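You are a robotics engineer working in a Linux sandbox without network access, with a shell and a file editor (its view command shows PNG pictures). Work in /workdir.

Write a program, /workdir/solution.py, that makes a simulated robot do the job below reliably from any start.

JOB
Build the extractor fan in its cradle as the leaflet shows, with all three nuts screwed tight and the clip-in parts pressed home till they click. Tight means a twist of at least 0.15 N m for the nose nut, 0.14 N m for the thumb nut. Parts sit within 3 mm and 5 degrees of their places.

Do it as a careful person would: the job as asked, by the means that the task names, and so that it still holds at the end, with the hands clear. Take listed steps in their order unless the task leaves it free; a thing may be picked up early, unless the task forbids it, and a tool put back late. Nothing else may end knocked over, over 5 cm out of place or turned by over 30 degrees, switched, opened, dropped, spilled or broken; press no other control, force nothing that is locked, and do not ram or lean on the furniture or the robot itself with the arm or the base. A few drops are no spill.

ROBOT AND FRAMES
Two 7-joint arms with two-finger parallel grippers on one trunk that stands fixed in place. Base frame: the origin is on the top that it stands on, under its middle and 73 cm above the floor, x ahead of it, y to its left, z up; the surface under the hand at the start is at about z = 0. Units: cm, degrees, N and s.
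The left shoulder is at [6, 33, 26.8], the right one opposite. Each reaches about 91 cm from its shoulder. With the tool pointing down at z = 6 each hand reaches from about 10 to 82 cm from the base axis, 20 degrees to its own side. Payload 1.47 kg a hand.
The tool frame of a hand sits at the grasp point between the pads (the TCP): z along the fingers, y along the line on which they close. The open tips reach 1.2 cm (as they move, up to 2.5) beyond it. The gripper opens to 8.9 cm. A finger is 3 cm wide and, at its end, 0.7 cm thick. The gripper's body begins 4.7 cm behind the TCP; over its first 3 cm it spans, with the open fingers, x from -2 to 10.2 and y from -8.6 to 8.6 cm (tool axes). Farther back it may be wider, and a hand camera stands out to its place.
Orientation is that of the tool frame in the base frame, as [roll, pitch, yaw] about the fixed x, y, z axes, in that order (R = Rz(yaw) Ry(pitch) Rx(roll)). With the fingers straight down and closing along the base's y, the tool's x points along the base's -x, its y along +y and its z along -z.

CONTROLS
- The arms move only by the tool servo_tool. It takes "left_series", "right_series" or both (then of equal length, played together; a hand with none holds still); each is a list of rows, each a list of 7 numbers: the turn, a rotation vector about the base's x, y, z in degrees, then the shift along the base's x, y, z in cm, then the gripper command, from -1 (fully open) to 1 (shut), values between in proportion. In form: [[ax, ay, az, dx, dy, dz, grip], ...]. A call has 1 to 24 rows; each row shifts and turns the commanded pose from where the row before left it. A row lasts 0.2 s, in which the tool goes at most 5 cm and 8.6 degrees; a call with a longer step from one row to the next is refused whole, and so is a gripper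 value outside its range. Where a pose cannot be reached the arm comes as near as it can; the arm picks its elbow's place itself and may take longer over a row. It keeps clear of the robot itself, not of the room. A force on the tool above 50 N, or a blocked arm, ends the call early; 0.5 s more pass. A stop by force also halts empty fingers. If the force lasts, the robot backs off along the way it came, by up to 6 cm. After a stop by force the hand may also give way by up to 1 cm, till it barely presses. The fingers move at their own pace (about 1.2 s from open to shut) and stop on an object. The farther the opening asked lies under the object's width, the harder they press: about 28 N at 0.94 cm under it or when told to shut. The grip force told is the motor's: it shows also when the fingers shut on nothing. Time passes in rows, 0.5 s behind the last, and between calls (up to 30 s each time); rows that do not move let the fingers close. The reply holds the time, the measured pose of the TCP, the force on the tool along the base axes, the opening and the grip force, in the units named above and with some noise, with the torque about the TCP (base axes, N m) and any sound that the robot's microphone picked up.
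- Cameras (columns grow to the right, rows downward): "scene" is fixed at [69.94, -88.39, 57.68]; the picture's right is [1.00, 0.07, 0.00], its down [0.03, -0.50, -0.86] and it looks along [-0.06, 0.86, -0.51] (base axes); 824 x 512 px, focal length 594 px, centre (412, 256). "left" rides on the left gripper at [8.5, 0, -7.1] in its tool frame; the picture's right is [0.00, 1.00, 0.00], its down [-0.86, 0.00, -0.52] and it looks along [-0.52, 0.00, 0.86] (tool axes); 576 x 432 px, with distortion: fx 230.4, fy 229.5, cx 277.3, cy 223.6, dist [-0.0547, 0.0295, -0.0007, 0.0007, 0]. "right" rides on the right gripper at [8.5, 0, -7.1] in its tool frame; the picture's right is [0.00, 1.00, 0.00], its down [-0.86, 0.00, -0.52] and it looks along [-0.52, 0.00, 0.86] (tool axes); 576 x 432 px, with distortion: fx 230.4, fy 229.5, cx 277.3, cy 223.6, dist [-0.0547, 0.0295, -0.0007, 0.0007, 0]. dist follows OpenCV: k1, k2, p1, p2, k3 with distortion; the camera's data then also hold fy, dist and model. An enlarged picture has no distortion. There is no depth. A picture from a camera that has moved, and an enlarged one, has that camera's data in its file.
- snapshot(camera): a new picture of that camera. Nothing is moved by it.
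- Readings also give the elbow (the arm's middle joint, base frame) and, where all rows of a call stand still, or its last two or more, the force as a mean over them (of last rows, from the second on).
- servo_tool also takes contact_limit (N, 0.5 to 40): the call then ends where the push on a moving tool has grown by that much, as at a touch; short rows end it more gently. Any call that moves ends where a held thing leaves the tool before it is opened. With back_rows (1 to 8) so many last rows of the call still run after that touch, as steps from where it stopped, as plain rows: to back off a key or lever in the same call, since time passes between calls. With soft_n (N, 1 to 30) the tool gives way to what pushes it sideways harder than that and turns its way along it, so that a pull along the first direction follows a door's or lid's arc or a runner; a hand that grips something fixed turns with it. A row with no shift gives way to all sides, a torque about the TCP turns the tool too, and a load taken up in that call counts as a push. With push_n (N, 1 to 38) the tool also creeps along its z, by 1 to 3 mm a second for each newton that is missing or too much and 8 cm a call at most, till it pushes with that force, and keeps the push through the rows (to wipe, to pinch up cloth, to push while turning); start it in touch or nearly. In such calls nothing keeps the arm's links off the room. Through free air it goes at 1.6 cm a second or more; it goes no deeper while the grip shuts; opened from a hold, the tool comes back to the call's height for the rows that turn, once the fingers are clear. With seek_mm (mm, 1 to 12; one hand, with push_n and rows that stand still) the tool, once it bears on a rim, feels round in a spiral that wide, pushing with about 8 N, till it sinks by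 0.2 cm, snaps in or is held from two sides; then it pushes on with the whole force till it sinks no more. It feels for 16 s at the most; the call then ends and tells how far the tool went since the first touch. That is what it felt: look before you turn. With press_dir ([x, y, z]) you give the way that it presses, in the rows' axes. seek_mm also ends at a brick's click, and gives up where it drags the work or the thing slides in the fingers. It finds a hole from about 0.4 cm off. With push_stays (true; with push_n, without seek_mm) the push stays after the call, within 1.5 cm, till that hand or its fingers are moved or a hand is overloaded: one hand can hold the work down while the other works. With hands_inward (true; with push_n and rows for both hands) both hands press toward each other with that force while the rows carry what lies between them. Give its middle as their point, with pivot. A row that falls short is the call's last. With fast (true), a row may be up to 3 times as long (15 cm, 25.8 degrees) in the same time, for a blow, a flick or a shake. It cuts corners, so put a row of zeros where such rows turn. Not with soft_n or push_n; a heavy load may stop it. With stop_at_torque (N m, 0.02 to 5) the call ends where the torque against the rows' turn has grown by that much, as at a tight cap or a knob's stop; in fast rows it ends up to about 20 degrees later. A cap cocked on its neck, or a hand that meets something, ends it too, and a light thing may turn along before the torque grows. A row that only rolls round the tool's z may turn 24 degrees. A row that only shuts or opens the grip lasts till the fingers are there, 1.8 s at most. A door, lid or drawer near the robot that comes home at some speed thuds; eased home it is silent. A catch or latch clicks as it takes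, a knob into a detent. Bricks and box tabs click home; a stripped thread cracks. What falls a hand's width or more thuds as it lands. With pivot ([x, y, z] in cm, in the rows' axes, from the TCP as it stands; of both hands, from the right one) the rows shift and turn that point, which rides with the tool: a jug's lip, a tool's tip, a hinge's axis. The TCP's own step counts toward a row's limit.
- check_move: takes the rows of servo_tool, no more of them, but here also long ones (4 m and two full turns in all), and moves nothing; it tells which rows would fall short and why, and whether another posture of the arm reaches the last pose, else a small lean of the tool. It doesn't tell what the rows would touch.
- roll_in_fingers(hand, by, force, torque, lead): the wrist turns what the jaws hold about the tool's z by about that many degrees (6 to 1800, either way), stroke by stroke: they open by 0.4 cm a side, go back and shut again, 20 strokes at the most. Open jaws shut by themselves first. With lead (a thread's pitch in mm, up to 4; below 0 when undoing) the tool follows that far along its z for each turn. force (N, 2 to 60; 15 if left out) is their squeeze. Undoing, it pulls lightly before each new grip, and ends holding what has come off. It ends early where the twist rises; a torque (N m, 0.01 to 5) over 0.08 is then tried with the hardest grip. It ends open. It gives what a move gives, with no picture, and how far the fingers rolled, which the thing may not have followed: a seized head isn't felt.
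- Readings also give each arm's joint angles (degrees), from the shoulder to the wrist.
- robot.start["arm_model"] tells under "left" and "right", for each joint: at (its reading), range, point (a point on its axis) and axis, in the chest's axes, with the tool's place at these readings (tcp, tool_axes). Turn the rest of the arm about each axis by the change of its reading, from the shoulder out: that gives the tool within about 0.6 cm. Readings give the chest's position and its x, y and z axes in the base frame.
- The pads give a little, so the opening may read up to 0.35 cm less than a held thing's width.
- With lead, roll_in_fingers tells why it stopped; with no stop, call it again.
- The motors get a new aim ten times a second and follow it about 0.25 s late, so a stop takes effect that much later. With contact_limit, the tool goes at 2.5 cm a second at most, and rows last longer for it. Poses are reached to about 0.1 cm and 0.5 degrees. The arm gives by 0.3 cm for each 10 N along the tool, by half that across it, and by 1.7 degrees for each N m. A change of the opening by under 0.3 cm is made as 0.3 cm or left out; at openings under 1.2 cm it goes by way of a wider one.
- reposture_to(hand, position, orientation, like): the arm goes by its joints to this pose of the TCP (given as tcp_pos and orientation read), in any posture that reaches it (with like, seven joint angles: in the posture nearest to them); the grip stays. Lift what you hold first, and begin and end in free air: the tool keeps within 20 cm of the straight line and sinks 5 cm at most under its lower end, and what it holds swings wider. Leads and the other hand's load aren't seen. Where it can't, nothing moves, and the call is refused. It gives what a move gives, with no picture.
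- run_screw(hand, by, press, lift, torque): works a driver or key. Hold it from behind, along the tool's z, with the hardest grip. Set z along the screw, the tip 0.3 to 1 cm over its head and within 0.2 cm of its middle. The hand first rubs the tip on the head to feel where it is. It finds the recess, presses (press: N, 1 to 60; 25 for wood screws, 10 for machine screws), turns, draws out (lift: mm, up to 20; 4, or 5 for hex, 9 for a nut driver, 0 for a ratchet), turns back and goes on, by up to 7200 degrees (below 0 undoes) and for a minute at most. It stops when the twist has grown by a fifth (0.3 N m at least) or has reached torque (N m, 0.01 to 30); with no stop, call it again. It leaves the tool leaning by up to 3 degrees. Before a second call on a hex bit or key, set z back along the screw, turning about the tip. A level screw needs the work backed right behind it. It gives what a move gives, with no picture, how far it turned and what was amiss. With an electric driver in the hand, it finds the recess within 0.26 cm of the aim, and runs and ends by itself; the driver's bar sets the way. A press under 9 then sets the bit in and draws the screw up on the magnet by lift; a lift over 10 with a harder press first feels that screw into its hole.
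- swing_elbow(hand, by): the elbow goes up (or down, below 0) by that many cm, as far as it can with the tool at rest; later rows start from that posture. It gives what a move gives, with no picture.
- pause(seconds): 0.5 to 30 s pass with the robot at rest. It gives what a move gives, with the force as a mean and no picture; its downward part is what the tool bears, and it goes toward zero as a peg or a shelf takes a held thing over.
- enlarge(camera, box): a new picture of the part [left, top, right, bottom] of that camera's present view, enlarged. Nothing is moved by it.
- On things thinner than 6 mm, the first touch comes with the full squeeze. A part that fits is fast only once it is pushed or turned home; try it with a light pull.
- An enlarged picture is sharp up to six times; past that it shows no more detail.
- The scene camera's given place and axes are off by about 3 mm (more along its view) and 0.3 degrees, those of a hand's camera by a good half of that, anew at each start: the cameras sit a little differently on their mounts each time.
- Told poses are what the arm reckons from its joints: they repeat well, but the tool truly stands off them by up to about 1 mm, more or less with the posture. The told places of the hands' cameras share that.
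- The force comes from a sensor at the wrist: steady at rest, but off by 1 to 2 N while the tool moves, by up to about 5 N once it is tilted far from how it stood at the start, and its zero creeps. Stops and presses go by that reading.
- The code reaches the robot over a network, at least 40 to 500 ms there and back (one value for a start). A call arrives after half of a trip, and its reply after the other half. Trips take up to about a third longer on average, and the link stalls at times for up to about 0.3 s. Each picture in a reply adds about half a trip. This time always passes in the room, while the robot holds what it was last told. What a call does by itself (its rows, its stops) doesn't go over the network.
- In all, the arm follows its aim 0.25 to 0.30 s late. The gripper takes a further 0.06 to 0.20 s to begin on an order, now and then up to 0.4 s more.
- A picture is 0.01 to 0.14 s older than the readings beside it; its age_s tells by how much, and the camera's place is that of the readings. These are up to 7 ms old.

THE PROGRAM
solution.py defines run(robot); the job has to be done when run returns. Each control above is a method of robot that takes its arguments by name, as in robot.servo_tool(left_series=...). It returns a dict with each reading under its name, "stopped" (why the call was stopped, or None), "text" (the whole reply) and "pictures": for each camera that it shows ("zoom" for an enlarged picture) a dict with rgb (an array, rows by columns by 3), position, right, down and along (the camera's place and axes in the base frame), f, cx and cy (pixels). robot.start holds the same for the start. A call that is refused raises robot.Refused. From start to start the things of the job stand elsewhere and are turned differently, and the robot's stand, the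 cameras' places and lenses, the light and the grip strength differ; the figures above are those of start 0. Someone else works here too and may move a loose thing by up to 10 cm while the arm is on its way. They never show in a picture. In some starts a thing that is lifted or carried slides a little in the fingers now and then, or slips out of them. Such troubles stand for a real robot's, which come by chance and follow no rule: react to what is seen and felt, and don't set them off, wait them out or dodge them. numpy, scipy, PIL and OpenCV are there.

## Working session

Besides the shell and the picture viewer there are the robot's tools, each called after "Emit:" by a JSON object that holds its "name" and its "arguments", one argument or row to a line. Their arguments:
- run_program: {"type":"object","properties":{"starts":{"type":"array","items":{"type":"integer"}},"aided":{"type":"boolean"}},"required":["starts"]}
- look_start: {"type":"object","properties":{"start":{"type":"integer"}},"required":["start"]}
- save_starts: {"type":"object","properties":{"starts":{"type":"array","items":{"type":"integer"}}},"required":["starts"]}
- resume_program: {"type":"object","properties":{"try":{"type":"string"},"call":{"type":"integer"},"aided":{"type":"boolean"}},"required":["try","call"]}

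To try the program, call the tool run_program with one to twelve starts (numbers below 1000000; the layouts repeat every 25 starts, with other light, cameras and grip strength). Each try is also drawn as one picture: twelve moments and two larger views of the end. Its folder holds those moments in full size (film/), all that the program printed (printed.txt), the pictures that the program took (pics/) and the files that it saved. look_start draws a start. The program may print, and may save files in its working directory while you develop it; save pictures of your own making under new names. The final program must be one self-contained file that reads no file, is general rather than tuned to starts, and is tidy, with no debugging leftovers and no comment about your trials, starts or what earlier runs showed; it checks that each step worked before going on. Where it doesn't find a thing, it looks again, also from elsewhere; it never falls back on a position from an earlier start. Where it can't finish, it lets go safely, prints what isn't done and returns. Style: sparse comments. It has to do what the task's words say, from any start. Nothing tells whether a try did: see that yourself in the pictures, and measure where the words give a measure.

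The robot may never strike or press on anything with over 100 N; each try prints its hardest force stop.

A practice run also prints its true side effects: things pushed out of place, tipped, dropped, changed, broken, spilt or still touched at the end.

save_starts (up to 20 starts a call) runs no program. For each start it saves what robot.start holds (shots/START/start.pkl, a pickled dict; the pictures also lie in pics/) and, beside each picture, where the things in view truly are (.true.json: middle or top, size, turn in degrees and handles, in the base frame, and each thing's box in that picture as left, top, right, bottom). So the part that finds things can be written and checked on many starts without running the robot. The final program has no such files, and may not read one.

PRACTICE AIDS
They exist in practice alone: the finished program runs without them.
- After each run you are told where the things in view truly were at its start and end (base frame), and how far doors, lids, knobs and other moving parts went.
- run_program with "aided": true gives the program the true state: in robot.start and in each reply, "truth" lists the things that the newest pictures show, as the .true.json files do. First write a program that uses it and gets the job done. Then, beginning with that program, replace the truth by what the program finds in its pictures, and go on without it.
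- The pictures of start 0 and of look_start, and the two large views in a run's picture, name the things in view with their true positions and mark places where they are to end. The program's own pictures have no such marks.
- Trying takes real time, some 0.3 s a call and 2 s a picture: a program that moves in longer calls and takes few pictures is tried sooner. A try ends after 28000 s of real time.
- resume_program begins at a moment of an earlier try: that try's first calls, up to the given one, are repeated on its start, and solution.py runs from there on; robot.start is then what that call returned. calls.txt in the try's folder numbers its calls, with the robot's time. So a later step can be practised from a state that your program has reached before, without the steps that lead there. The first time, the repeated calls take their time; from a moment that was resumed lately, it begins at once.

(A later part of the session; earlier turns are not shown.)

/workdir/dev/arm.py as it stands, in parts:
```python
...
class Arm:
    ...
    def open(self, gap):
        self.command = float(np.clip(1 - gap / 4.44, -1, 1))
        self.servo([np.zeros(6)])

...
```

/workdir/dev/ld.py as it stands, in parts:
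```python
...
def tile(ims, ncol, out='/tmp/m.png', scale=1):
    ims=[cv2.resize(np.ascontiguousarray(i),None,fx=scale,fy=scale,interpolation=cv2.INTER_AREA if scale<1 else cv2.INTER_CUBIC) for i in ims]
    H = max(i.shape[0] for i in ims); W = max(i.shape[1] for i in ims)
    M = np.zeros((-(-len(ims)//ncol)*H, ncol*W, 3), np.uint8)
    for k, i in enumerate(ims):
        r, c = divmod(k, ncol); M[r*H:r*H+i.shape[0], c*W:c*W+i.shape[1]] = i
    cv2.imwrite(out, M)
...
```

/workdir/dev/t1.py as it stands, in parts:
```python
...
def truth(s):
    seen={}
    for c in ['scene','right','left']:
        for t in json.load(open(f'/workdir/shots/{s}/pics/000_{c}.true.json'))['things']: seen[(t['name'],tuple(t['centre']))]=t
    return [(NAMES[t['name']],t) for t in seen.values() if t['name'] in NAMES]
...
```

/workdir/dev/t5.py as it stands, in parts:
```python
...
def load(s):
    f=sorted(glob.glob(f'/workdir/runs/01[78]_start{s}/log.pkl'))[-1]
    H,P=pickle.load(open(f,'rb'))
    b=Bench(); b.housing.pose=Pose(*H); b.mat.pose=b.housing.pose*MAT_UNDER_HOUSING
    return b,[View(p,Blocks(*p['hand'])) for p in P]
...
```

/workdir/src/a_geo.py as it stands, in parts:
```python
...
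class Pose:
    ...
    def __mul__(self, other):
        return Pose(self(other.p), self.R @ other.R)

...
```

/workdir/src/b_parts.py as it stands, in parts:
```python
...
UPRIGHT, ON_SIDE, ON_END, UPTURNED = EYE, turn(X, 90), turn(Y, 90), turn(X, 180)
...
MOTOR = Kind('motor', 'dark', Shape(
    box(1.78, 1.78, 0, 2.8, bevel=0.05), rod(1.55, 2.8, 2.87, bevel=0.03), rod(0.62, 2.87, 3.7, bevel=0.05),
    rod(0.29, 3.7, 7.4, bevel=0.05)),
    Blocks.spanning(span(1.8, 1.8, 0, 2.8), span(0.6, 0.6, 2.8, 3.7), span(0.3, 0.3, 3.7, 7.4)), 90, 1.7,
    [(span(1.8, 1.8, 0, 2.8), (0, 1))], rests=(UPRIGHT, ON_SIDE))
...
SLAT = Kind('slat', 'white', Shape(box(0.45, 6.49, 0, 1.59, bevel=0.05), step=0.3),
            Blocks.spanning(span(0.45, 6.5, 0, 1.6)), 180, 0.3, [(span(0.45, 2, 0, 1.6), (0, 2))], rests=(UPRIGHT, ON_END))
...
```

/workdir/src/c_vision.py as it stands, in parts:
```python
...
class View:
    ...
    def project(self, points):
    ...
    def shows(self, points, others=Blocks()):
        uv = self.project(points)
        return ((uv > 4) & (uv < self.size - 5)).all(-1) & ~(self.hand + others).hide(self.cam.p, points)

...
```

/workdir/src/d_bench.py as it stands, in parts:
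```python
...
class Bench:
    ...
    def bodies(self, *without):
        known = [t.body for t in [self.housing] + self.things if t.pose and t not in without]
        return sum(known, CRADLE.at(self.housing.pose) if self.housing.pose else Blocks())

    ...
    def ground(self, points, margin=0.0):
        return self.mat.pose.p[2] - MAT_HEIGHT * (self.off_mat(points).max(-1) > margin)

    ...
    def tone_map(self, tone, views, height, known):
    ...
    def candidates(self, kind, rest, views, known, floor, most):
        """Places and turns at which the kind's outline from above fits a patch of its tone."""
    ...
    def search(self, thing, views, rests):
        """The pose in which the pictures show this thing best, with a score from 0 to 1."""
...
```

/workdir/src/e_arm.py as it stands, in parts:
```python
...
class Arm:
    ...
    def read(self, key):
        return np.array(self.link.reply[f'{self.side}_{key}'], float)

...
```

View /tmp/m.png

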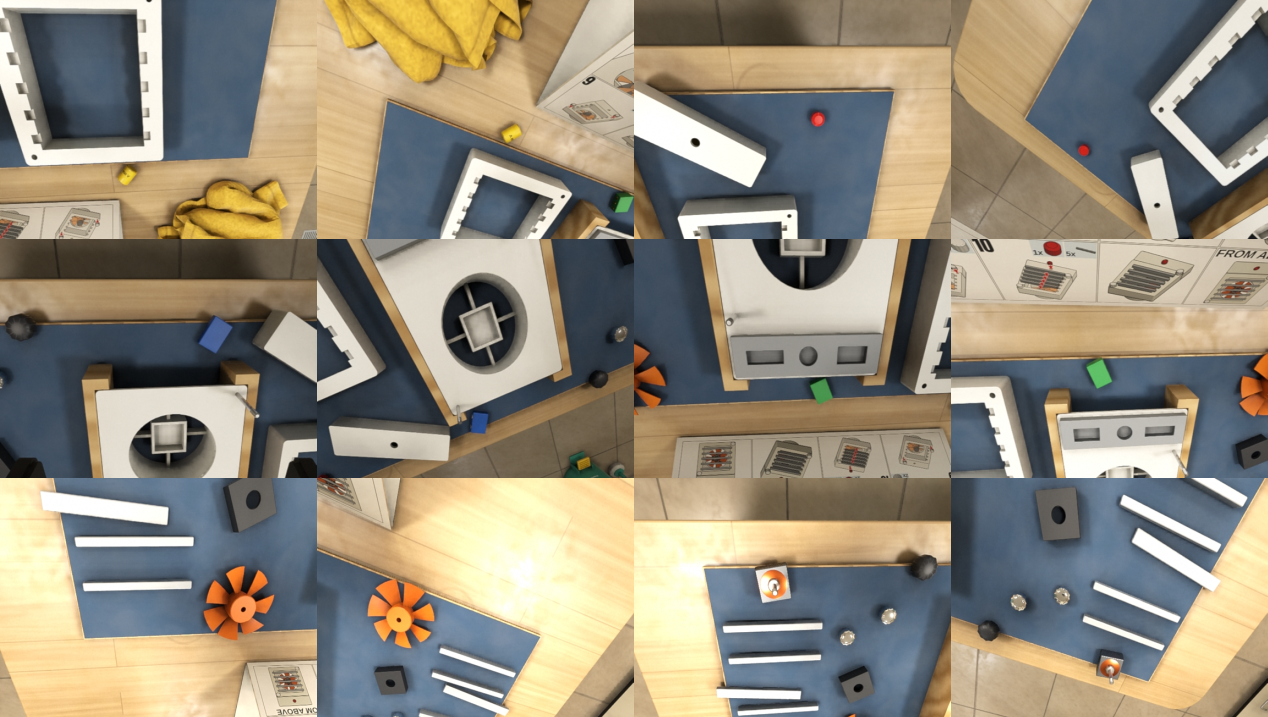

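Emit:
{"name": "run_program", "arguments": {
  "starts": [1,2,3,4,5,6,7,8,9,10,11]
}}

```text
start 1: the program ran to its end; ended at 82 s after 39 calls; force stops 0; side effects: none; picture: runs/018_start1/film.png
truly, at the start (base frame, cm): fan motor middle [72.3, -6.0, 4.0], turned 29.0 degrees; impeller middle [35.5, 26.0, 2.2], turned 165.0 degrees; front frame middle [49.1, -31.8, 3.4], turned 87.0 degrees; motor hood middle [54.3, 14.2, 2.2], turned -11.0 degrees; nose nut middle [70.7, 15.5, 1.0], turned -64.0 degrees; terminal block middle [42.0, -44.0, 2.0], turned -72.0 degrees; capacitor middle [38.7, -17.6, 2.1], turned -86.0 degrees; timer module middle [55.8, -19.8, 1.8], turned -58.0 degrees; wiring cover middle [65.4, -40.1, 3.0], turned 66.0 degrees; pilot lens middle [36.3, -33.9, 0.8], turned -63.0 degrees; thumb nut middle [63.3, 12.0, 2.1], turned 90.0 degrees; thumb nut middle [63.3, 17.2, 2.1], turned 90.0 degrees; grille slat middle [62.3, 27.5, 2.0], turned 90.0 degrees; grille slat middle [56.0, 24.6, 1.7], turned 91.0 degrees; grille slat middle [53.3, 27.5, 2.0], turned 90.0 degrees; grille slat middle [48.8, 27.5, 2.0], turned 90.0 degrees
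truly, at the end (base frame, cm): fan motor middle [72.3, -6.0, 4.0], turned 29.0 degrees; impeller middle [35.5, 26.0, 2.2], turned 165.0 degrees; front frame middle [49.1, -31.8, 3.4], turned 87.0 degrees; motor hood middle [54.3, 14.2, 2.2], turned -11.0 degrees; nose nut middle [70.7, 15.5, 1.0], turned -64.0 degrees; terminal block middle [42.0, -44.0, 2.0], turned -72.0 degrees; capacitor middle [38.7, -17.6, 2.1], turned -86.0 degrees; timer module middle [55.8, -19.8, 1.8], turned -58.0 degrees; wiring cover middle [65.4, -40.1, 3.0], turned 66.0 degrees; pilot lens middle [36.3, -33.9, 0.8], turned -63.0 degrees; thumb nut middle [63.3, 12.0, 2.1], turned 90.0 degrees; thumb nut middle [63.3, 17.2, 2.1], turned 90.0 degrees; grille slat middle [62.3, 27.5, 2.0], turned 90.0 degrees; grille slat middle [56.0, 24.6, 1.7], turned 91.0 degrees; grille slat middle [53.3, 27.5, 2.0], turned 90.0 degrees; grille slat middle [48.8, 27.5, 2.0], turned 90.0 degrees

start 2: the program ran to its end; ended at 91 s after 39 calls; force stops 0; side effects: none; picture: runs/018_start2/film.png
truly, at the start (base frame, cm): fan motor middle [72.3, 33.0, 4.1], turned 101.0 degrees; impeller middle [44.2, 9.7, 2.6], turned -160.0 degrees; front frame middle [49.5, -27.9, 3.4], turned -101.0 degrees; motor hood middle [54.8, 16.0, 2.2], turned 90.0 degrees; nose nut middle [53.4, 7.5, 2.2], turned -166.0 degrees; terminal block middle [70.1, -42.8, 1.6], turned 179.0 degrees; capacitor middle [57.9, -42.6, 2.1], turned -119.0 degrees; timer module middle [38.0, -43.7, 1.8], turned -99.0 degrees; wiring cover middle [67.6, -27.8, 3.0], turned -82.0 degrees; pilot lens middle [46.1, -41.2, 2.0], turned 58.0 degrees; thumb nut middle [63.4, 14.7, 2.1], turned -13.0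 degrees; thumb nut middle [56.7, 21.3, 2.1], turned 84.0 degrees; grille slat middle [62.3, 27.5, 2.0], turned 90.0 degrees; grille slat middle [58.8, 30.7, 1.7], turned -94.0 degrees; grille slat middle [53.3, 27.5, 2.0], turned 90.0 degrees; grille slat middle [48.8, 27.5, 2.0], turned 90.0 degrees
truly, at the end (base frame, cm): fan motor middle [72.3, 33.0, 4.1], turned 101.0 degrees; impeller middle [44.2, 9.7, 2.6], turned -160.0 degrees; front frame middle [49.5, -27.9, 3.4], turned -101.0 degrees; motor hood middle [54.8, 16.0, 2.2], turned 90.0 degrees; nose nut middle [53.4, 7.5, 2.2], turned -166.0 degrees; terminal block middle [70.1, -42.8, 1.6], turned 179.0 degrees; capacitor middle [57.9, -42.6, 2.1], turned -119.0 degrees; timer module middle [38.0, -43.7, 1.8], turned -99.0 degrees; wiring cover middle [67.6, -27.8, 3.0], turned -82.0 degrees; pilot lens middle [46.1, -41.2, 2.0], turned 58.0 degrees; thumb nut middle [63.4, 14.7, 2.1], turned -13.0 degrees; thumb nut middle [56.7, 21.3, 2.1], turned 84.0 degrees; grille slat middle [62.3, 27.5, 2.0], turned 90.0 degrees; grille slat middle [58.8, 30.7, 1.7], turned -94.0 degrees; grille slat middle [53.3, 27.5, 2.0], turned 90.0 degrees; grille slat middle [48.8, 27.5, 2.0], turned 90.0 degrees

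start 3: the program ran to its end; ended at 81 s after 39 calls; force stops 0; side effects: none; picture: runs/018_start3/film.png
truly, at the start (base frame, cm): fan motor middle [68.5, 18.8, 4.9], turned -8.0 degrees; impeller middle [41.9, 14.1, 2.6], turned -16.0 degrees; front frame middle [47.6, -26.8, 3.4], turned 88.0 degrees; motor hood middle [54.8, 16.0, 2.2], turned 90.0 degrees; nose nut middle [68.7, 26.5, 2.2], turned -161.0 degrees; terminal block middle [42.5, -44.0, 2.0], turned 153.0 degrees; capacitor middle [35.2, -37.4, 0.9], turned 170.0 degrees; timer module middle [29.2, -34.8, 0.6], turned -113.0 degrees; wiring cover middle [62.3, -29.5, 3.0], turned 90.0 degrees; pilot lens middle [68.8, -31.3, 2.0], turned 142.0 degrees; thumb nut middle [63.3, 12.0, 2.1], turned 90.0 degrees; thumb nut middle [63.3, 17.2, 2.1], turned 90.0 degrees; grille slat middle [62.3, 27.5, 2.0], turned 90.0 degrees; grille slat middle [57.8, 27.5, 2.0], turned 90.0 degrees; grille slat middle [53.3, 27.5, 2.0], turned 90.0 degrees; grille slat middle [48.8, 27.5, 2.0], turned 90.0 degrees
truly, at the end (base frame, cm): fan motor middle [68.5, 18.8, 4.9], turned -8.0 degrees; impeller middle [41.9, 14.1, 2.6], turned -16.0 degrees; front frame middle [47.6, -26.8, 3.4], turned 88.0 degrees; motor hood middle [54.8, 16.0, 2.2], turned 90.0 degrees; nose nut middle [68.7, 26.5, 2.2], turned -161.0 degrees; terminal block middle [42.5, -44.0, 2.0], turned 153.0 degrees; capacitor middle [35.2, -37.4, 0.9], turned 170.0 degrees; timer module middle [29.2, -34.8, 0.6], turned -113.0 degrees; wiring cover middle [62.3, -29.5, 3.0], turned 90.0 degrees; pilot lens middle [68.8, -31.3, 2.0], turned 142.0 degrees; thumb nut middle [63.3, 12.0, 2.1], turned 90.0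 degrees; thumb nut middle [63.3, 17.2, 2.1], turned 90.0 degrees; grille slat middle [62.3, 27.5, 2.0], turned 90.0 degrees; grille slat middle [57.8, 27.5, 2.0], turned 90.0 degrees; grille slat middle [53.3, 27.5, 2.0], turned 90.0 degrees; grille slat middle [48.8, 27.5, 2.0], turned 90.0 degrees

start 4: the program ran to its end; ended at 81 s after 39 calls; force stops 0; side effects: none; picture: runs/018_start4/film.png
truly, at the start (base frame, cm): fan motor middle [49.8, 8.0, 4.9], turned 90.0 degrees; impeller middle [38.3, 13.5, 2.6], turned -8.0 degrees; front frame middle [42.3, -29.5, 3.4], turned 90.0 degrees; motor hood middle [48.5, 14.8, 2.2], turned -127.0 degrees; nose nut middle [62.5, 15.2, 2.2], turned -121.0 degrees; terminal block middle [39.1, -41.9, 2.0], turned 58.0 degrees; capacitor middle [62.3, -32.5, 2.1], turned 34.0 degrees; timer module middle [49.4, -43.4, 1.8], turned 41.0 degrees; wiring cover middle [57.3, -29.5, 3.0], turned 90.0 degrees; pilot lens middle [54.7, -43.5, 2.0], turned 89.0 degrees; thumb nut middle [58.3, 12.0, 2.1], turned 90.0 degrees; thumb nut middle [57.6, 16.6, 2.1], turned 113.0 degrees; grille slat middle [57.3, 27.5, 2.0], turned 90.0 degrees; grille slat middle [52.8, 27.5, 2.0], turned 90.0 degrees; grille slat middle [48.3, 27.5, 2.0], turned 90.0 degrees; grille slat middle [43.8, 27.5, 2.0], turned 90.0 degrees
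truly, at the end (base frame, cm): fan motor middle [49.8, 8.0, 4.9], turned 90.0 degrees; impeller middle [38.3, 13.5, 2.6], turned -8.0 degrees; front frame middle [42.3, -29.5, 3.4], turned 90.0 degrees; motor hood middle [48.5, 14.8, 2.2], turned -127.0 degrees; nose nut middle [62.5, 15.2, 2.2], turned -121.0 degrees; terminal block middle [39.1, -41.9, 2.0], turned 58.0 degrees; capacitor middle [62.3, -32.5, 2.1], turned 34.0 degrees; timer module middle [49.4, -43.4, 1.8], turned 41.0 degrees; wiring cover middle [57.3, -29.5, 3.0], turned 90.0 degrees; pilot lens middle [54.7, -43.5, 2.0], turned 89.0 degrees; thumb nut middle [58.3, 12.0, 2.1], turned 90.0 degrees; thumb nut middle [57.6, 16.6, 2.1], turned 113.0 degrees; grille slat middle [57.3, 27.5, 2.0], turned 90.0 degrees; grille slat middle [52.8, 27.5, 2.0], turned 90.0 degrees; grille slat middle [48.3, 27.5, 2.0], turned 90.0 degrees; grille slat middle [43.8, 27.5, 2.0], turned 90.0 degrees

start 5: the program ran to its end; ended at 73 s after 39 calls; force stops 0; side effects: none; picture: runs/018_start5/film.png
truly, at the start (base frame, cm): fan motor middle [72.2, 9.6, 4.0], turned -66.0 degrees; impeller middle [42.0, 11.5, 2.6], turned -73.0 degrees; front frame middle [47.3, -29.5, 3.4], turned 90.0 degrees; motor hood middle [54.8, 16.0, 2.2], turned 90.0 degrees; nose nut middle [69.1, 25.9, 2.2], turned -15.0 degrees; terminal block middle [39.3, -44.0, 2.0], turned 66.0 degrees; capacitor middle [67.4, -27.6, 2.1], turned 62.0 degrees; timer module middle [65.2, -44.0, 1.8], turned -42.0 degrees; wiring cover middle [62.3, -29.5, 3.0], turned 90.0 degrees; pilot lens middle [48.8, -40.3, 2.0], turned -4.0 degrees; thumb nut middle [63.3, 12.0, 2.1], turned 90.0 degrees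; thumb nut middle [59.8, 17.1, 2.1], turned 7.0 degrees; grille slat middle [62.3, 27.5, 2.0], turned 90.0 degrees; grille slat middle [58.7, 31.3, 1.7], turned -88.0 degrees; grille slat middle [53.3, 27.5, 2.0], turned 90.0 degrees; grille slat middle [48.8, 27.5, 2.0], turned 90.0 degrees
truly, at the end (base frame, cm): fan motor middle [72.2, 9.6, 4.0], turned -66.0 degrees; impeller middle [42.0, 11.5, 2.6], turned -73.0 degrees; front frame middle [47.3, -29.5, 3.4], turned 90.0 degrees; motor hood middle [54.8, 16.0, 2.2], turned 90.0 degrees; nose nut middle [69.1, 25.9, 2.2], turned -15.0 degrees; terminal block middle [39.3, -44.0, 2.0], turned 66.0 degrees; capacitor middle [67.4, -27.6, 2.1], turned 62.0 degrees; timer module middle [65.2, -44.0, 1.8], turned -42.0 degrees; wiring cover middle [62.3, -29.5, 3.0], turned 90.0 degrees; pilot lens middle [48.8, -40.3, 2.0], turned -4.0 degrees; thumb nut middle [63.3, 12.0, 2.1], turned 90.0 degrees; thumb nut middle [59.8, 17.1, 2.1], turned 7.0 degrees; grille slat middle [62.3, 27.5, 2.0], turned 90.0 degrees; grille slat middle [58.7, 31.3, 1.7], turned -88.0 degrees; grille slat middle [53.3, 27.5, 2.0], turned 90.0 degrees; grille slat middle [48.8, 27.5, 2.0], turned 90.0 degrees

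start 6: the program ran to its end; ended at 85 s after 39 calls; force stops 0; side effects: none; picture: runs/018_start6/film.png
truly, at the start (base frame, cm): fan motor middle [72.4, -3.5, 4.1], turned 107.0 degrees; impeller middle [43.3, 8.1, 2.6], turned 9.0 degrees; front frame middle [47.3, -29.5, 3.4], turned 90.0 degrees; motor hood middle [55.8, 16.5, 2.2], turned -76.0 degrees; nose nut middle [68.1, 25.8, 2.2], turned 153.0 degrees; terminal block middle [33.5, -34.7, 0.8], turned -170.0 degrees; capacitor middle [64.6, -43.7, 2.1], turned -37.0 degrees; timer module middle [69.1, -30.2, 1.8], turned 88.0 degrees; wiring cover middle [64.2, -31.8, 3.0], turned 93.0 degrees; pilot lens middle [54.5, -43.4, 2.0], turned -136.0 degrees; thumb nut middle [63.3, 12.0, 2.1], turned 90.0 degrees; thumb nut middle [63.3, 17.2, 2.1], turned 90.0 degrees; grille slat middle [62.3, 27.5, 2.0], turned 90.0 degrees; grille slat middle [57.8, 27.5, 2.0], turned 90.0 degrees; grille slat middle [53.3, 27.5, 2.0], turned 90.0 degrees; grille slat middle [48.8, 27.5, 2.0], turned 90.0 degrees
truly, at the end (base frame, cm): fan motor middle [72.4, -3.5, 4.1], turned 107.0 degrees; impeller middle [43.3, 8.1, 2.6], turned 9.0 degrees; front frame middle [47.3, -29.5, 3.4], turned 90.0 degrees; motor hood middle [55.8, 16.5, 2.2], turned -76.0 degrees; nose nut middle [68.1, 25.8, 2.2], turned 153.0 degrees; terminal block middle [33.5, -34.7, 0.8], turned -170.0 degrees; capacitor middle [64.6, -43.7, 2.1], turned -37.0 degrees; timer module middle [69.1, -30.2, 1.8], turned 88.0 degrees; wiring cover middle [64.2, -31.8, 3.0], turned 93.0 degrees; pilot lens middle [54.5, -43.4, 2.0], turned -136.0 degrees; thumb nut middle [63.3, 12.0, 2.1], turned 90.0 degrees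; thumb nut middle [63.3, 17.2, 2.1], turned 90.0 degrees; grille slat middle [62.3, 27.5, 2.0], turned 90.0 degrees; grille slat middle [57.8, 27.5, 2.0], turned 90.0 degrees; grille slat middle [53.3, 27.5, 2.0], turned 90.0 degrees; grille slat middle [48.8, 27.5, 2.0], turned 90.0 degrees

start 7: the program ran to its end; ended at 75 s after 39 calls; force stops 0; side effects: none; picture: runs/018_start7/film.png
truly, at the start (base frame, cm): fan motor middle [54.8, 8.0, 4.9], turned 90.0 degrees; impeller middle [35.3, 22.4, 2.1], turned -22.0 degrees; front frame middle [47.3, -29.5, 3.4], turned 90.0 degrees; motor hood middle [54.8, 16.0, 2.2], turned 90.0 degrees; nose nut middle [68.7, 11.5, 2.2], turned 172.0 degrees; terminal block middle [38.8, -44.3, 2.0], turned 89.0 degrees; capacitor middle [52.0, -40.7, 2.1], turned 130.0 degrees; timer module middle [68.7, -19.3, 1.8], turned -176.0 degrees; wiring cover middle [60.8, -27.5, 3.0], turned 92.0 degrees; pilot lens middle [67.9, -28.2, 2.0], turned 58.0 degrees; thumb nut middle [47.3, 13.2, 2.1], turned -69.0 degrees; thumb nut middle [63.3, 17.2, 2.1], turned 90.0 degrees; grille slat middle [62.3, 27.5, 2.0], turned 90.0 degrees; grille slat middle [57.8, 27.5, 2.0], turned 90.0 degrees; grille slat middle [53.3, 27.5, 2.0], turned 90.0 degrees; grille slat middle [48.8, 27.5, 2.0], turned 90.0 degrees
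truly, at the end (base frame, cm): fan motor middle [54.8, 8.0, 4.9], turned 90.0 degrees; impeller middle [35.3, 22.4, 2.1], turned -22.0 degrees; front frame middle [47.3, -29.5, 3.4], turned 90.0 degrees; motor hood middle [54.8, 16.0, 2.2], turned 90.0 degrees; nose nut middle [68.7, 11.5, 2.2], turned 172.0 degrees; terminal block middle [38.8, -44.3, 2.0], turned 89.0 degrees; capacitor middle [52.0, -40.7, 2.1], turned 130.0 degrees; timer module middle [68.7, -19.3, 1.8], turned -176.0 degrees; wiring cover middle [60.8, -27.5, 3.0], turned 92.0 degrees; pilot lens middle [67.9, -28.2, 2.0], turned 58.0 degrees; thumb nut middle [47.3, 13.2, 2.1], turned -69.0 degrees; thumb nut middle [63.3, 17.2, 2.1], turned 90.0 degrees; grille slat middle [62.3, 27.5, 2.0], turned 90.0 degrees; grille slat middle [57.8, 27.5, 2.0], turned 90.0 degrees; grille slat middle [53.3, 27.5, 2.0], turned 90.0 degrees; grille slat middle [48.8, 27.5, 2.0], turned 90.0 degrees

start 8: the program ran to its end; ended at 78 s after 39 calls; force stops 0; side effects: none; picture: runs/018_start8/film.png
truly, at the start (base frame, cm): fan motor middle [68.1, 20.5, 4.9], turned -175.0 degrees; impeller middle [36.3, 26.9, 2.4], turned 92.0 degrees; front frame middle [47.3, -29.5, 3.4], turned 90.0 degrees; motor hood middle [52.3, 15.9, 2.2], turned -1.0 degrees; nose nut middle [65.2, 7.1, 2.2], turned 45.0 degrees; terminal block middle [61.1, -43.9, 2.0], turned 154.0 degrees; capacitor middle [68.1, -35.4, 2.1], turned 137.0 degrees; timer module middle [67.7, -27.3, 1.8], turned 1.0 degrees; wiring cover middle [62.3, -29.5, 3.0], turned 90.0 degrees; pilot lens middle [68.3, -14.9, 2.0], turned 91.0 degrees; thumb nut middle [44.9, 12.1, 2.1], turned 118.0 degrees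; thumb nut middle [59.5, 15.2, 2.1], turned -166.0 degrees; grille slat middle [62.3, 27.5, 2.0], turned 90.0 degrees; grille slat middle [57.8, 27.5, 2.0], turned 90.0 degrees; grille slat middle [53.3, 27.5, 2.0], turned 90.0 degrees; grille slat middle [48.8, 27.5, 2.0], turned 90.0 degrees
truly, at the end (base frame, cm): fan motor middle [68.1, 20.5, 4.9], turned -175.0 degrees; impeller middle [36.3, 26.9, 2.4], turned 92.0 degrees; front frame middle [47.3, -29.5, 3.4], turned 90.0 degrees; motor hood middle [52.3, 15.9, 2.2], turned -1.0 degrees; nose nut middle [65.2, 7.1, 2.2], turned 45.0 degrees; terminal block middle [61.1, -43.9, 2.0], turned 154.0 degrees; capacitor middle [68.1, -35.4, 2.1], turned 137.0 degrees; timer module middle [67.7, -27.3, 1.8], turned 1.0 degrees; wiring cover middle [62.3, -29.5, 3.0], turned 90.0 degrees; pilot lens middle [68.3, -14.9, 2.0], turned 91.0 degrees; thumb nut middle [44.9, 12.1, 2.1], turned 118.0 degrees; thumb nut middle [59.5, 15.2, 2.1], turned -166.0 degrees; grille slat middle [62.3, 27.5, 2.0], turned 90.0 degrees; grille slat middle [57.8, 27.5, 2.0], turned 90.0 degrees; grille slat middle [53.3, 27.5, 2.0], turned 90.0 degrees; grille slat middle [48.8, 27.5, 2.0], turned 90.0 degrees

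start 9: the program ran to its end; ended at 82 s after 39 calls; force stops 0; side effects: none; picture: runs/018_start9/film.png
truly, at the start (base frame, cm): fan motor middle [71.6, -0.4, 4.3], turned 49.0 degrees; impeller middle [43.8, 11.5, 2.6], turned 90.0 degrees; front frame middle [47.3, -29.5, 3.4], turned 90.0 degrees; motor hood middle [58.2, 13.0, 2.2], turned 84.0 degrees; nose nut middle [60.1, 6.5, 2.2], turned -66.0 degrees; terminal block middle [52.6, -40.1, 2.0], turned -150.0 degrees; capacitor middle [47.3, -40.4, 2.1], turned 81.0 degrees; timer module middle [44.3, -41.0, 1.8], turned 85.0 degrees; wiring cover middle [66.8, -30.1, 3.0], turned 84.0 degrees; pilot lens middle [58.6, -33.7, 2.0], turned -133.0 degrees; thumb nut middle [63.3, 12.0, 2.1], turned 90.0 degrees; thumb nut middle [52.8, 14.4, 2.1], turned -101.0 degrees; grille slat middle [62.3, 27.5, 2.0], turned 90.0 degrees; grille slat middle [57.8, 27.5, 2.0], turned 90.0 degrees; grille slat middle [53.3, 27.5, 2.0], turned 90.0 degrees; grille slat middle [48.8, 27.5, 2.0], turned 90.0 degrees
truly, at the end (base frame, cm): fan motor middle [71.6, -0.4, 4.3], turned 49.0 degrees; impeller middle [43.8, 11.5, 2.6], turned 90.0 degrees; front frame middle [47.3, -29.5, 3.4], turned 90.0 degrees; motor hood middle [58.2, 13.0, 2.2], turned 84.0 degrees; nose nut middle [60.1, 6.5, 2.2], turned -66.0 degrees; terminal block middle [52.6, -40.1, 2.0], turned -150.0 degrees; capacitor middle [47.3, -40.4, 2.1], turned 81.0 degrees; timer module middle [44.3, -41.0, 1.8], turned 85.0 degrees; wiring cover middle [66.8, -30.1, 3.0], turned 84.0 degrees; pilot lens middle [58.6, -33.7, 2.0], turned -133.0 degrees; thumb nut middle [63.3, 12.0, 2.1], turned 90.0 degrees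; thumb nut middle [52.8, 14.4, 2.1], turned -101.0 degrees; grille slat middle [62.3, 27.5, 2.0], turned 90.0 degrees; grille slat middle [57.8, 27.5, 2.0], turned 90.0 degrees; grille slat middle [53.3, 27.5, 2.0], turned 90.0 degrees; grille slat middle [48.8, 27.5, 2.0], turned 90.0 degrees

start 10: the program ran to its end; ended at 75 s after 39 calls; force stops 0; side effects: none; picture: runs/018_start10/film.png
truly, at the start (base frame, cm): fan motor middle [62.8, 7.2, 4.9], turned -154.0 degrees; impeller middle [30.4, 25.9, 2.2], turned -31.0 degrees; front frame middle [42.9, -30.2, 3.4], turned 0.0 degrees; motor hood middle [44.8, 8.3, 2.2], turned 134.0 degrees; nose nut middle [62.0, 15.9, 2.2], turned -87.0 degrees; terminal block middle [47.8, -44.9, 2.0], turned 107.0 degrees; capacitor middle [41.0, -46.8, 2.1], turned -60.0 degrees; timer module middle [35.5, -45.6, 1.8], turned -69.0 degrees; wiring cover middle [61.2, -37.3, 3.0], turned -88.0 degrees; pilot lens middle [51.5, -44.6, 2.0], turned 88.0 degrees; thumb nut middle [39.3, 11.6, 2.1], turned 178.0 degrees; thumb nut middle [52.5, 7.9, 2.1], turned -87.0 degrees; grille slat middle [57.3, 22.5, 2.0], turned 90.0 degrees; grille slat middle [52.8, 22.5, 2.0], turned 90.0 degrees; grille slat middle [48.3, 22.5, 2.0], turned 90.0 degrees; grille slat middle [43.8, 22.5, 2.0], turned 90.0 degrees
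truly, at the end (base frame, cm): fan motor middle [62.8, 7.2, 4.9], turned -154.0 degrees; impeller middle [30.4, 25.9, 2.2], turned -31.0 degrees; front frame middle [42.9, -30.2, 3.4], turned 0.0 degrees; motor hood middle [44.8, 8.3, 2.2], turned 134.0 degrees; nose nut middle [62.0, 15.9, 2.2], turned -87.0 degrees; terminal block middle [47.8, -44.9, 2.0], turned 107.0 degrees; capacitor middle [41.0, -46.8, 2.1], turned -60.0 degrees; timer module middle [35.5, -45.6, 1.8], turned -69.0 degrees; wiring cover middle [61.2, -37.3, 3.0], turned -88.0 degrees; pilot lens middle [51.5, -44.6, 2.0], turned 88.0 degrees; thumb nut middle [39.3, 11.6, 2.1], turned 178.0 degrees; thumb nut middle [52.5, 7.9, 2.1], turned -87.0 degrees; grille slat middle [57.3, 22.5, 2.0], turned 90.0 degrees; grille slat middle [52.8, 22.5, 2.0], turned 90.0 degrees; grille slat middle [48.3, 22.5, 2.0], turned 90.0 degrees; grille slat middle [43.8, 22.5, 2.0], turned 90.0 degrees

start 11: the program ran to its end; ended at 94 s after 39 calls; force stops 0; side effects: none; picture: runs/018_start11/film.png
truly, at the start (base frame, cm): fan motor middle [72.3, 21.8, 4.1], turned -14.0 degrees; impeller middle [43.8, 11.5, 2.6], turned 90.0 degrees; front frame middle [47.3, -29.5, 3.4], turned 90.0 degrees; motor hood middle [57.8, 16.5, 2.2], turned -141.0 degrees; nose nut middle [70.5, 0.3, 1.6], turned -33.0 degrees; terminal block middle [38.9, -44.6, 2.0], turned 142.0 degrees; capacitor middle [34.1, -34.3, 0.9], turned -3.0 degrees; timer module middle [69.9, -39.7, 1.5], turned -128.0 degrees; wiring cover middle [68.3, -25.9, 3.0], turned -65.0 degrees; pilot lens middle [59.0, -42.6, 2.0], turned 119.0 degrees; thumb nut middle [63.3, 12.0, 2.1], turned 90.0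 degrees; thumb nut middle [63.3, 17.2, 2.1], turned 90.0 degrees; grille slat middle [62.3, 27.5, 2.0], turned 90.0 degrees; grille slat middle [57.8, 27.5, 2.0], turned 90.0 degrees; grille slat middle [53.5, 30.5, 1.7], turned 90.0 degrees; grille slat middle [48.8, 27.5, 2.0], turned 90.0 degrees
truly, at the end (base frame, cm): fan motor middle [72.3, 21.8, 4.1], turned -14.0 degrees; impeller middle [43.8, 11.5, 2.6], turned 90.0 degrees; front frame middle [47.3, -29.5, 3.4], turned 90.0 degrees; motor hood middle [57.8, 16.5, 2.2], turned -141.0 degrees; nose nut middle [70.5, 0.3, 1.6], turned -33.0 degrees; terminal block middle [38.9, -44.6, 2.0], turned 142.0 degrees; capacitor middle [34.1, -34.3, 0.9], turned -3.0 degrees; timer module middle [69.9, -39.7, 1.5], turned -128.0 degrees; wiring cover middle [68.3, -25.9, 3.0], turned -65.0 degrees; pilot lens middle [59.0, -42.6, 2.0], turned 119.0 degrees; thumb nut middle [63.3, 12.0, 2.1], turned 90.0 degrees; thumb nut middle [63.3, 17.2, 2.1], turned 90.0 degrees; grille slat middle [62.3, 27.5, 2.0], turned 90.0 degrees; grille slat middle [57.8, 27.5, 2.0], turned 90.0 degrees; grille slat middle [53.5, 30.5, 1.7], turned 90.0 degrees; grille slat middle [48.8, 27.5, 2.0], turned 90.0 degrees
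```

```bash
cd /workdir && OMP_NUM_THREADS=1 python3 dev/t5.py 1 2 3 4 5 6 7 8 9 10 11; cat runs/018_start*/log.txt | head
```

```text
start 1 13.3s housing [55.25 -7.52  7.1 ] [0.  0.  0.2] clutter 7 [[22.27 -6.5  14.78]] [[ 1. 22. 19.]]
   motor score 0.54 err 0.83 tilt 0/31 at [72.3, -6.0, 4.0]
start 2 13.3s housing [55.3  -7.48  7.09] [ 0.   0.  -0.1] clutter 8 [[22.52 -2.87 14.78]] [[ 1.   23.12 19.  ]]
   motor score 0.55 err 0.59 tilt 5/24 at [72.3, 33.0, 4.1]
start 3 13.8s housing [55.27 -7.54  7.1 ] [ 0.   0.  -0.1] clutter 7 [[22.02 -1.75 14.78]] [[ 1.   23.25 19.  ]]

start 4 11.9s housing [50.31 -7.46  7.1 ] [0.  0.  0.1] clutter 5 [[18.52  2.75 14.78]] [[ 1.  23.5 19. ]]

start 5 13.4s housing [55.28 -7.52  7.1 ] [ 0.  0. -0.] clutter 7 [[21.77 -3.87 14.78]] [[ 1.   22.38 19.  ]]
   motor score 0.36 err 47.93 tilt 0/31 at [72.2, 9.6, 4.0]
   terminal block score 0.77 err 0.14 tilt 77/90 at [39.3, -44.0, 2.0]
start 6 12.4s housing [55.3  -7.54  7.1 ] [ 0.  0. -0.] clutter 7 [[23.77 -9.75 14.79]] [[ 1.   22.25 19.  ]]

start 7 14.8s housing [55.27 -7.52  7.09] [0. 0. 0.] clutter 7 [[ 22.02 -11.75  14.77]] [[ 1.   22.75 19.  ]]

start 8 12.2s housing [55.29 -7.53  7.09] [ 0.  0. -0.] clutter 7 [[21.02 -4.75 14.78]] [[ 1. 22. 19.]]

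start 9 12.8s housing [55.29 -7.48  7.09] [0.  0.  0.1] clutter 7 [[ 22.77 -13.12  14.78]] [[ 1.   22.62 19.  ]]

start 10 11.2s housing [ 50.22 -12.54   7.1 ] [ 0.   0.  -0.1] clutter 5 [[19.02 -8.87 14.78]] [[ 1.   23.62 19.  ]]

start 11 12.4s housing [55.3  -7.48  7.1 ] [0.  0.  0.1] clutter 7 [[22.52 -5.37 14.78]] [[ 1.   22.12 19.  ]]
   motor score 0.54 err 0.52 tilt 19/25 at [72.3, 21.8, 4.1]
   timer module score 0.80 err 0.09 tilt 108/69 at [69.9, -39.7, 1.5]
```

```bash
cd /workdir && cat > /tmp/a.py <<'EOF'
exec(open('/workdir/dev/t5.py').read().split("if __name__=='__main__':\n    from")[0])
ims=[]
for s in (1,2,5,6,9,11):
    b,V=load(s); t=[t for k,t in truth(s) if k is MOTOR][0]; c=np.array(t['centre'])
    print(s,t['centre'],t['tilt'],t['yaw'])
    vs=[v for v in V if v.shows(c)][:3]
    for v in vs+[None]*(3-len(vs)):
        if v is None: ims.append(np.zeros((240,240,3),np.uint8)); continue
        u=v.project(c); ims.append(cv2.resize(cv2.getRectSubPix(v.image.astype(np.uint8)[:,:,::-1].copy(),(120,120),tuple(u)),None,fx=2,fy=2))
tile(ims,6)
EOF
python3 /tmp/a.py
```

```text
1 [72.3, -6.0, 4.0] 31 29.0
2 [72.3, 33.0, 4.1] 24 101.0
5 [72.2, 9.6, 4.0] 31 -66.0
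6 [72.4, -3.5, 4.1] 23 107.0
9 [71.6, -0.4, 4.3] 20 49.0
11 [72.3, 21.8, 4.1] 25 -14.0
```

View /tmp/m.png

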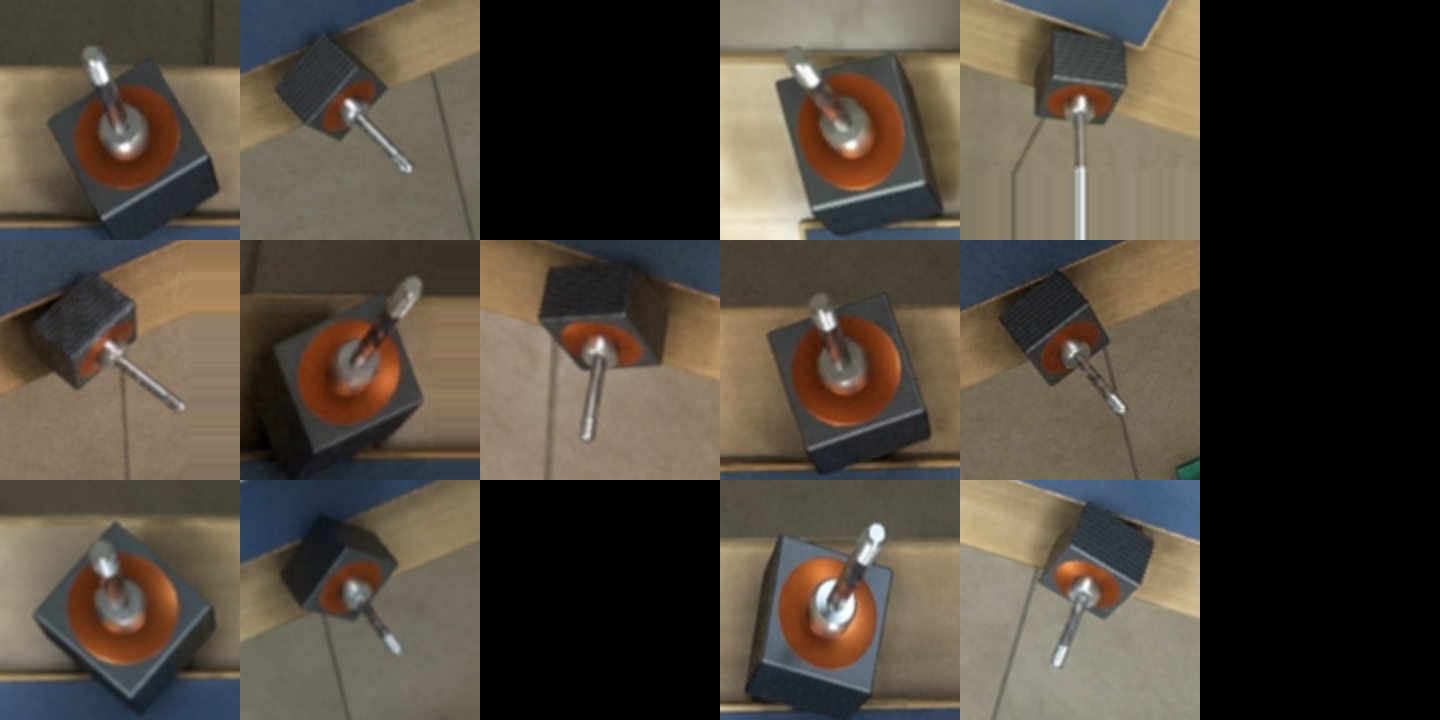

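```bash
cd /workdir && cat > /tmp/a.py <<'EOF'
exec(open('/workdir/dev/t5.py').read().split("if __name__=='__main__':\n    from")[0])
ims=[]
for s in (1,2,5,11,4,3):
    b,V=load(s); t=[t for k,t in truth(s) if k is MOTOR][0]; c=np.array(t['centre'])
    print(s,t['centre'],t['tilt'],t['yaw'])
    for th in b.things[:8]:
        sc,p=b.search(th,V,th.kind.rests[:1+(th.kind is SLAT)]); th.pose=p
    known=b.bodies()
    for tone,m,_,_ in b.candidates(MOTOR,UPRIGHT,V,known,b.ground(b.MAP),3): print('   cand',round(float(tone),2),m)
    o=b.tone_map('orange',V,b.ground(b.MAP)+2.9,known); d=b.tone_map('dark',V,b.ground(b.MAP)+2.2,known)
    ims.append(np.dstack([d,d*.5,o])[::-1,::-1].clip(0,1).__mul__(255).astype(np.uint8))
tile(ims,3)
EOF
OMP_NUM_THREADS=1 python3 /tmp/a.py
```

```text
1 [72.3, -6.0, 4.0] 31 29.0
   cand 0.54 [71.   -6.75  3.7 ]
   cand 0.44 [70.  15.5  3.7]
   cand 0.42 [54.25 14.5   4.9 ]
2 [72.3, 33.0, 4.1] 24 101.0
   cand 0.48 [53.25  7.5   4.89]
   cand 0.46 [54.75 16.25  4.89]
   cand 0.44 [70.5  32.75  3.69]
5 [72.2, 9.6, 4.0] 31 -66.0
   cand 0.46 [55.   16.25  4.9 ]
   cand 0.45 [68.75 25.75  4.9 ]
   cand 0.34 [27.5  -9.25  3.7 ]
11 [72.3, 21.8, 4.1] 25 -14.0
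   cand 0.46 [69.75  0.5   3.7 ]
   cand 0.46 [70.25 22.25  3.7 ]
   cand 0.46 [58.25 16.75  4.9 ]
4 [49.8, 8.0, 4.9] 0 90.0
   cand 0.47 [48.25 15.    4.9 ]
   cand 0.46 [62.5  15.25  4.9 ]
   cand 0.34 [49.75  8.25  4.9 ]
3 [68.5, 18.8, 4.9] 0 -8.0
   cand 0.48 [54.75 16.25  4.9 ]
   cand 0.47 [68.5  26.25  4.9 ]
   cand 0.42 [68.75 18.75  4.9 ]
```

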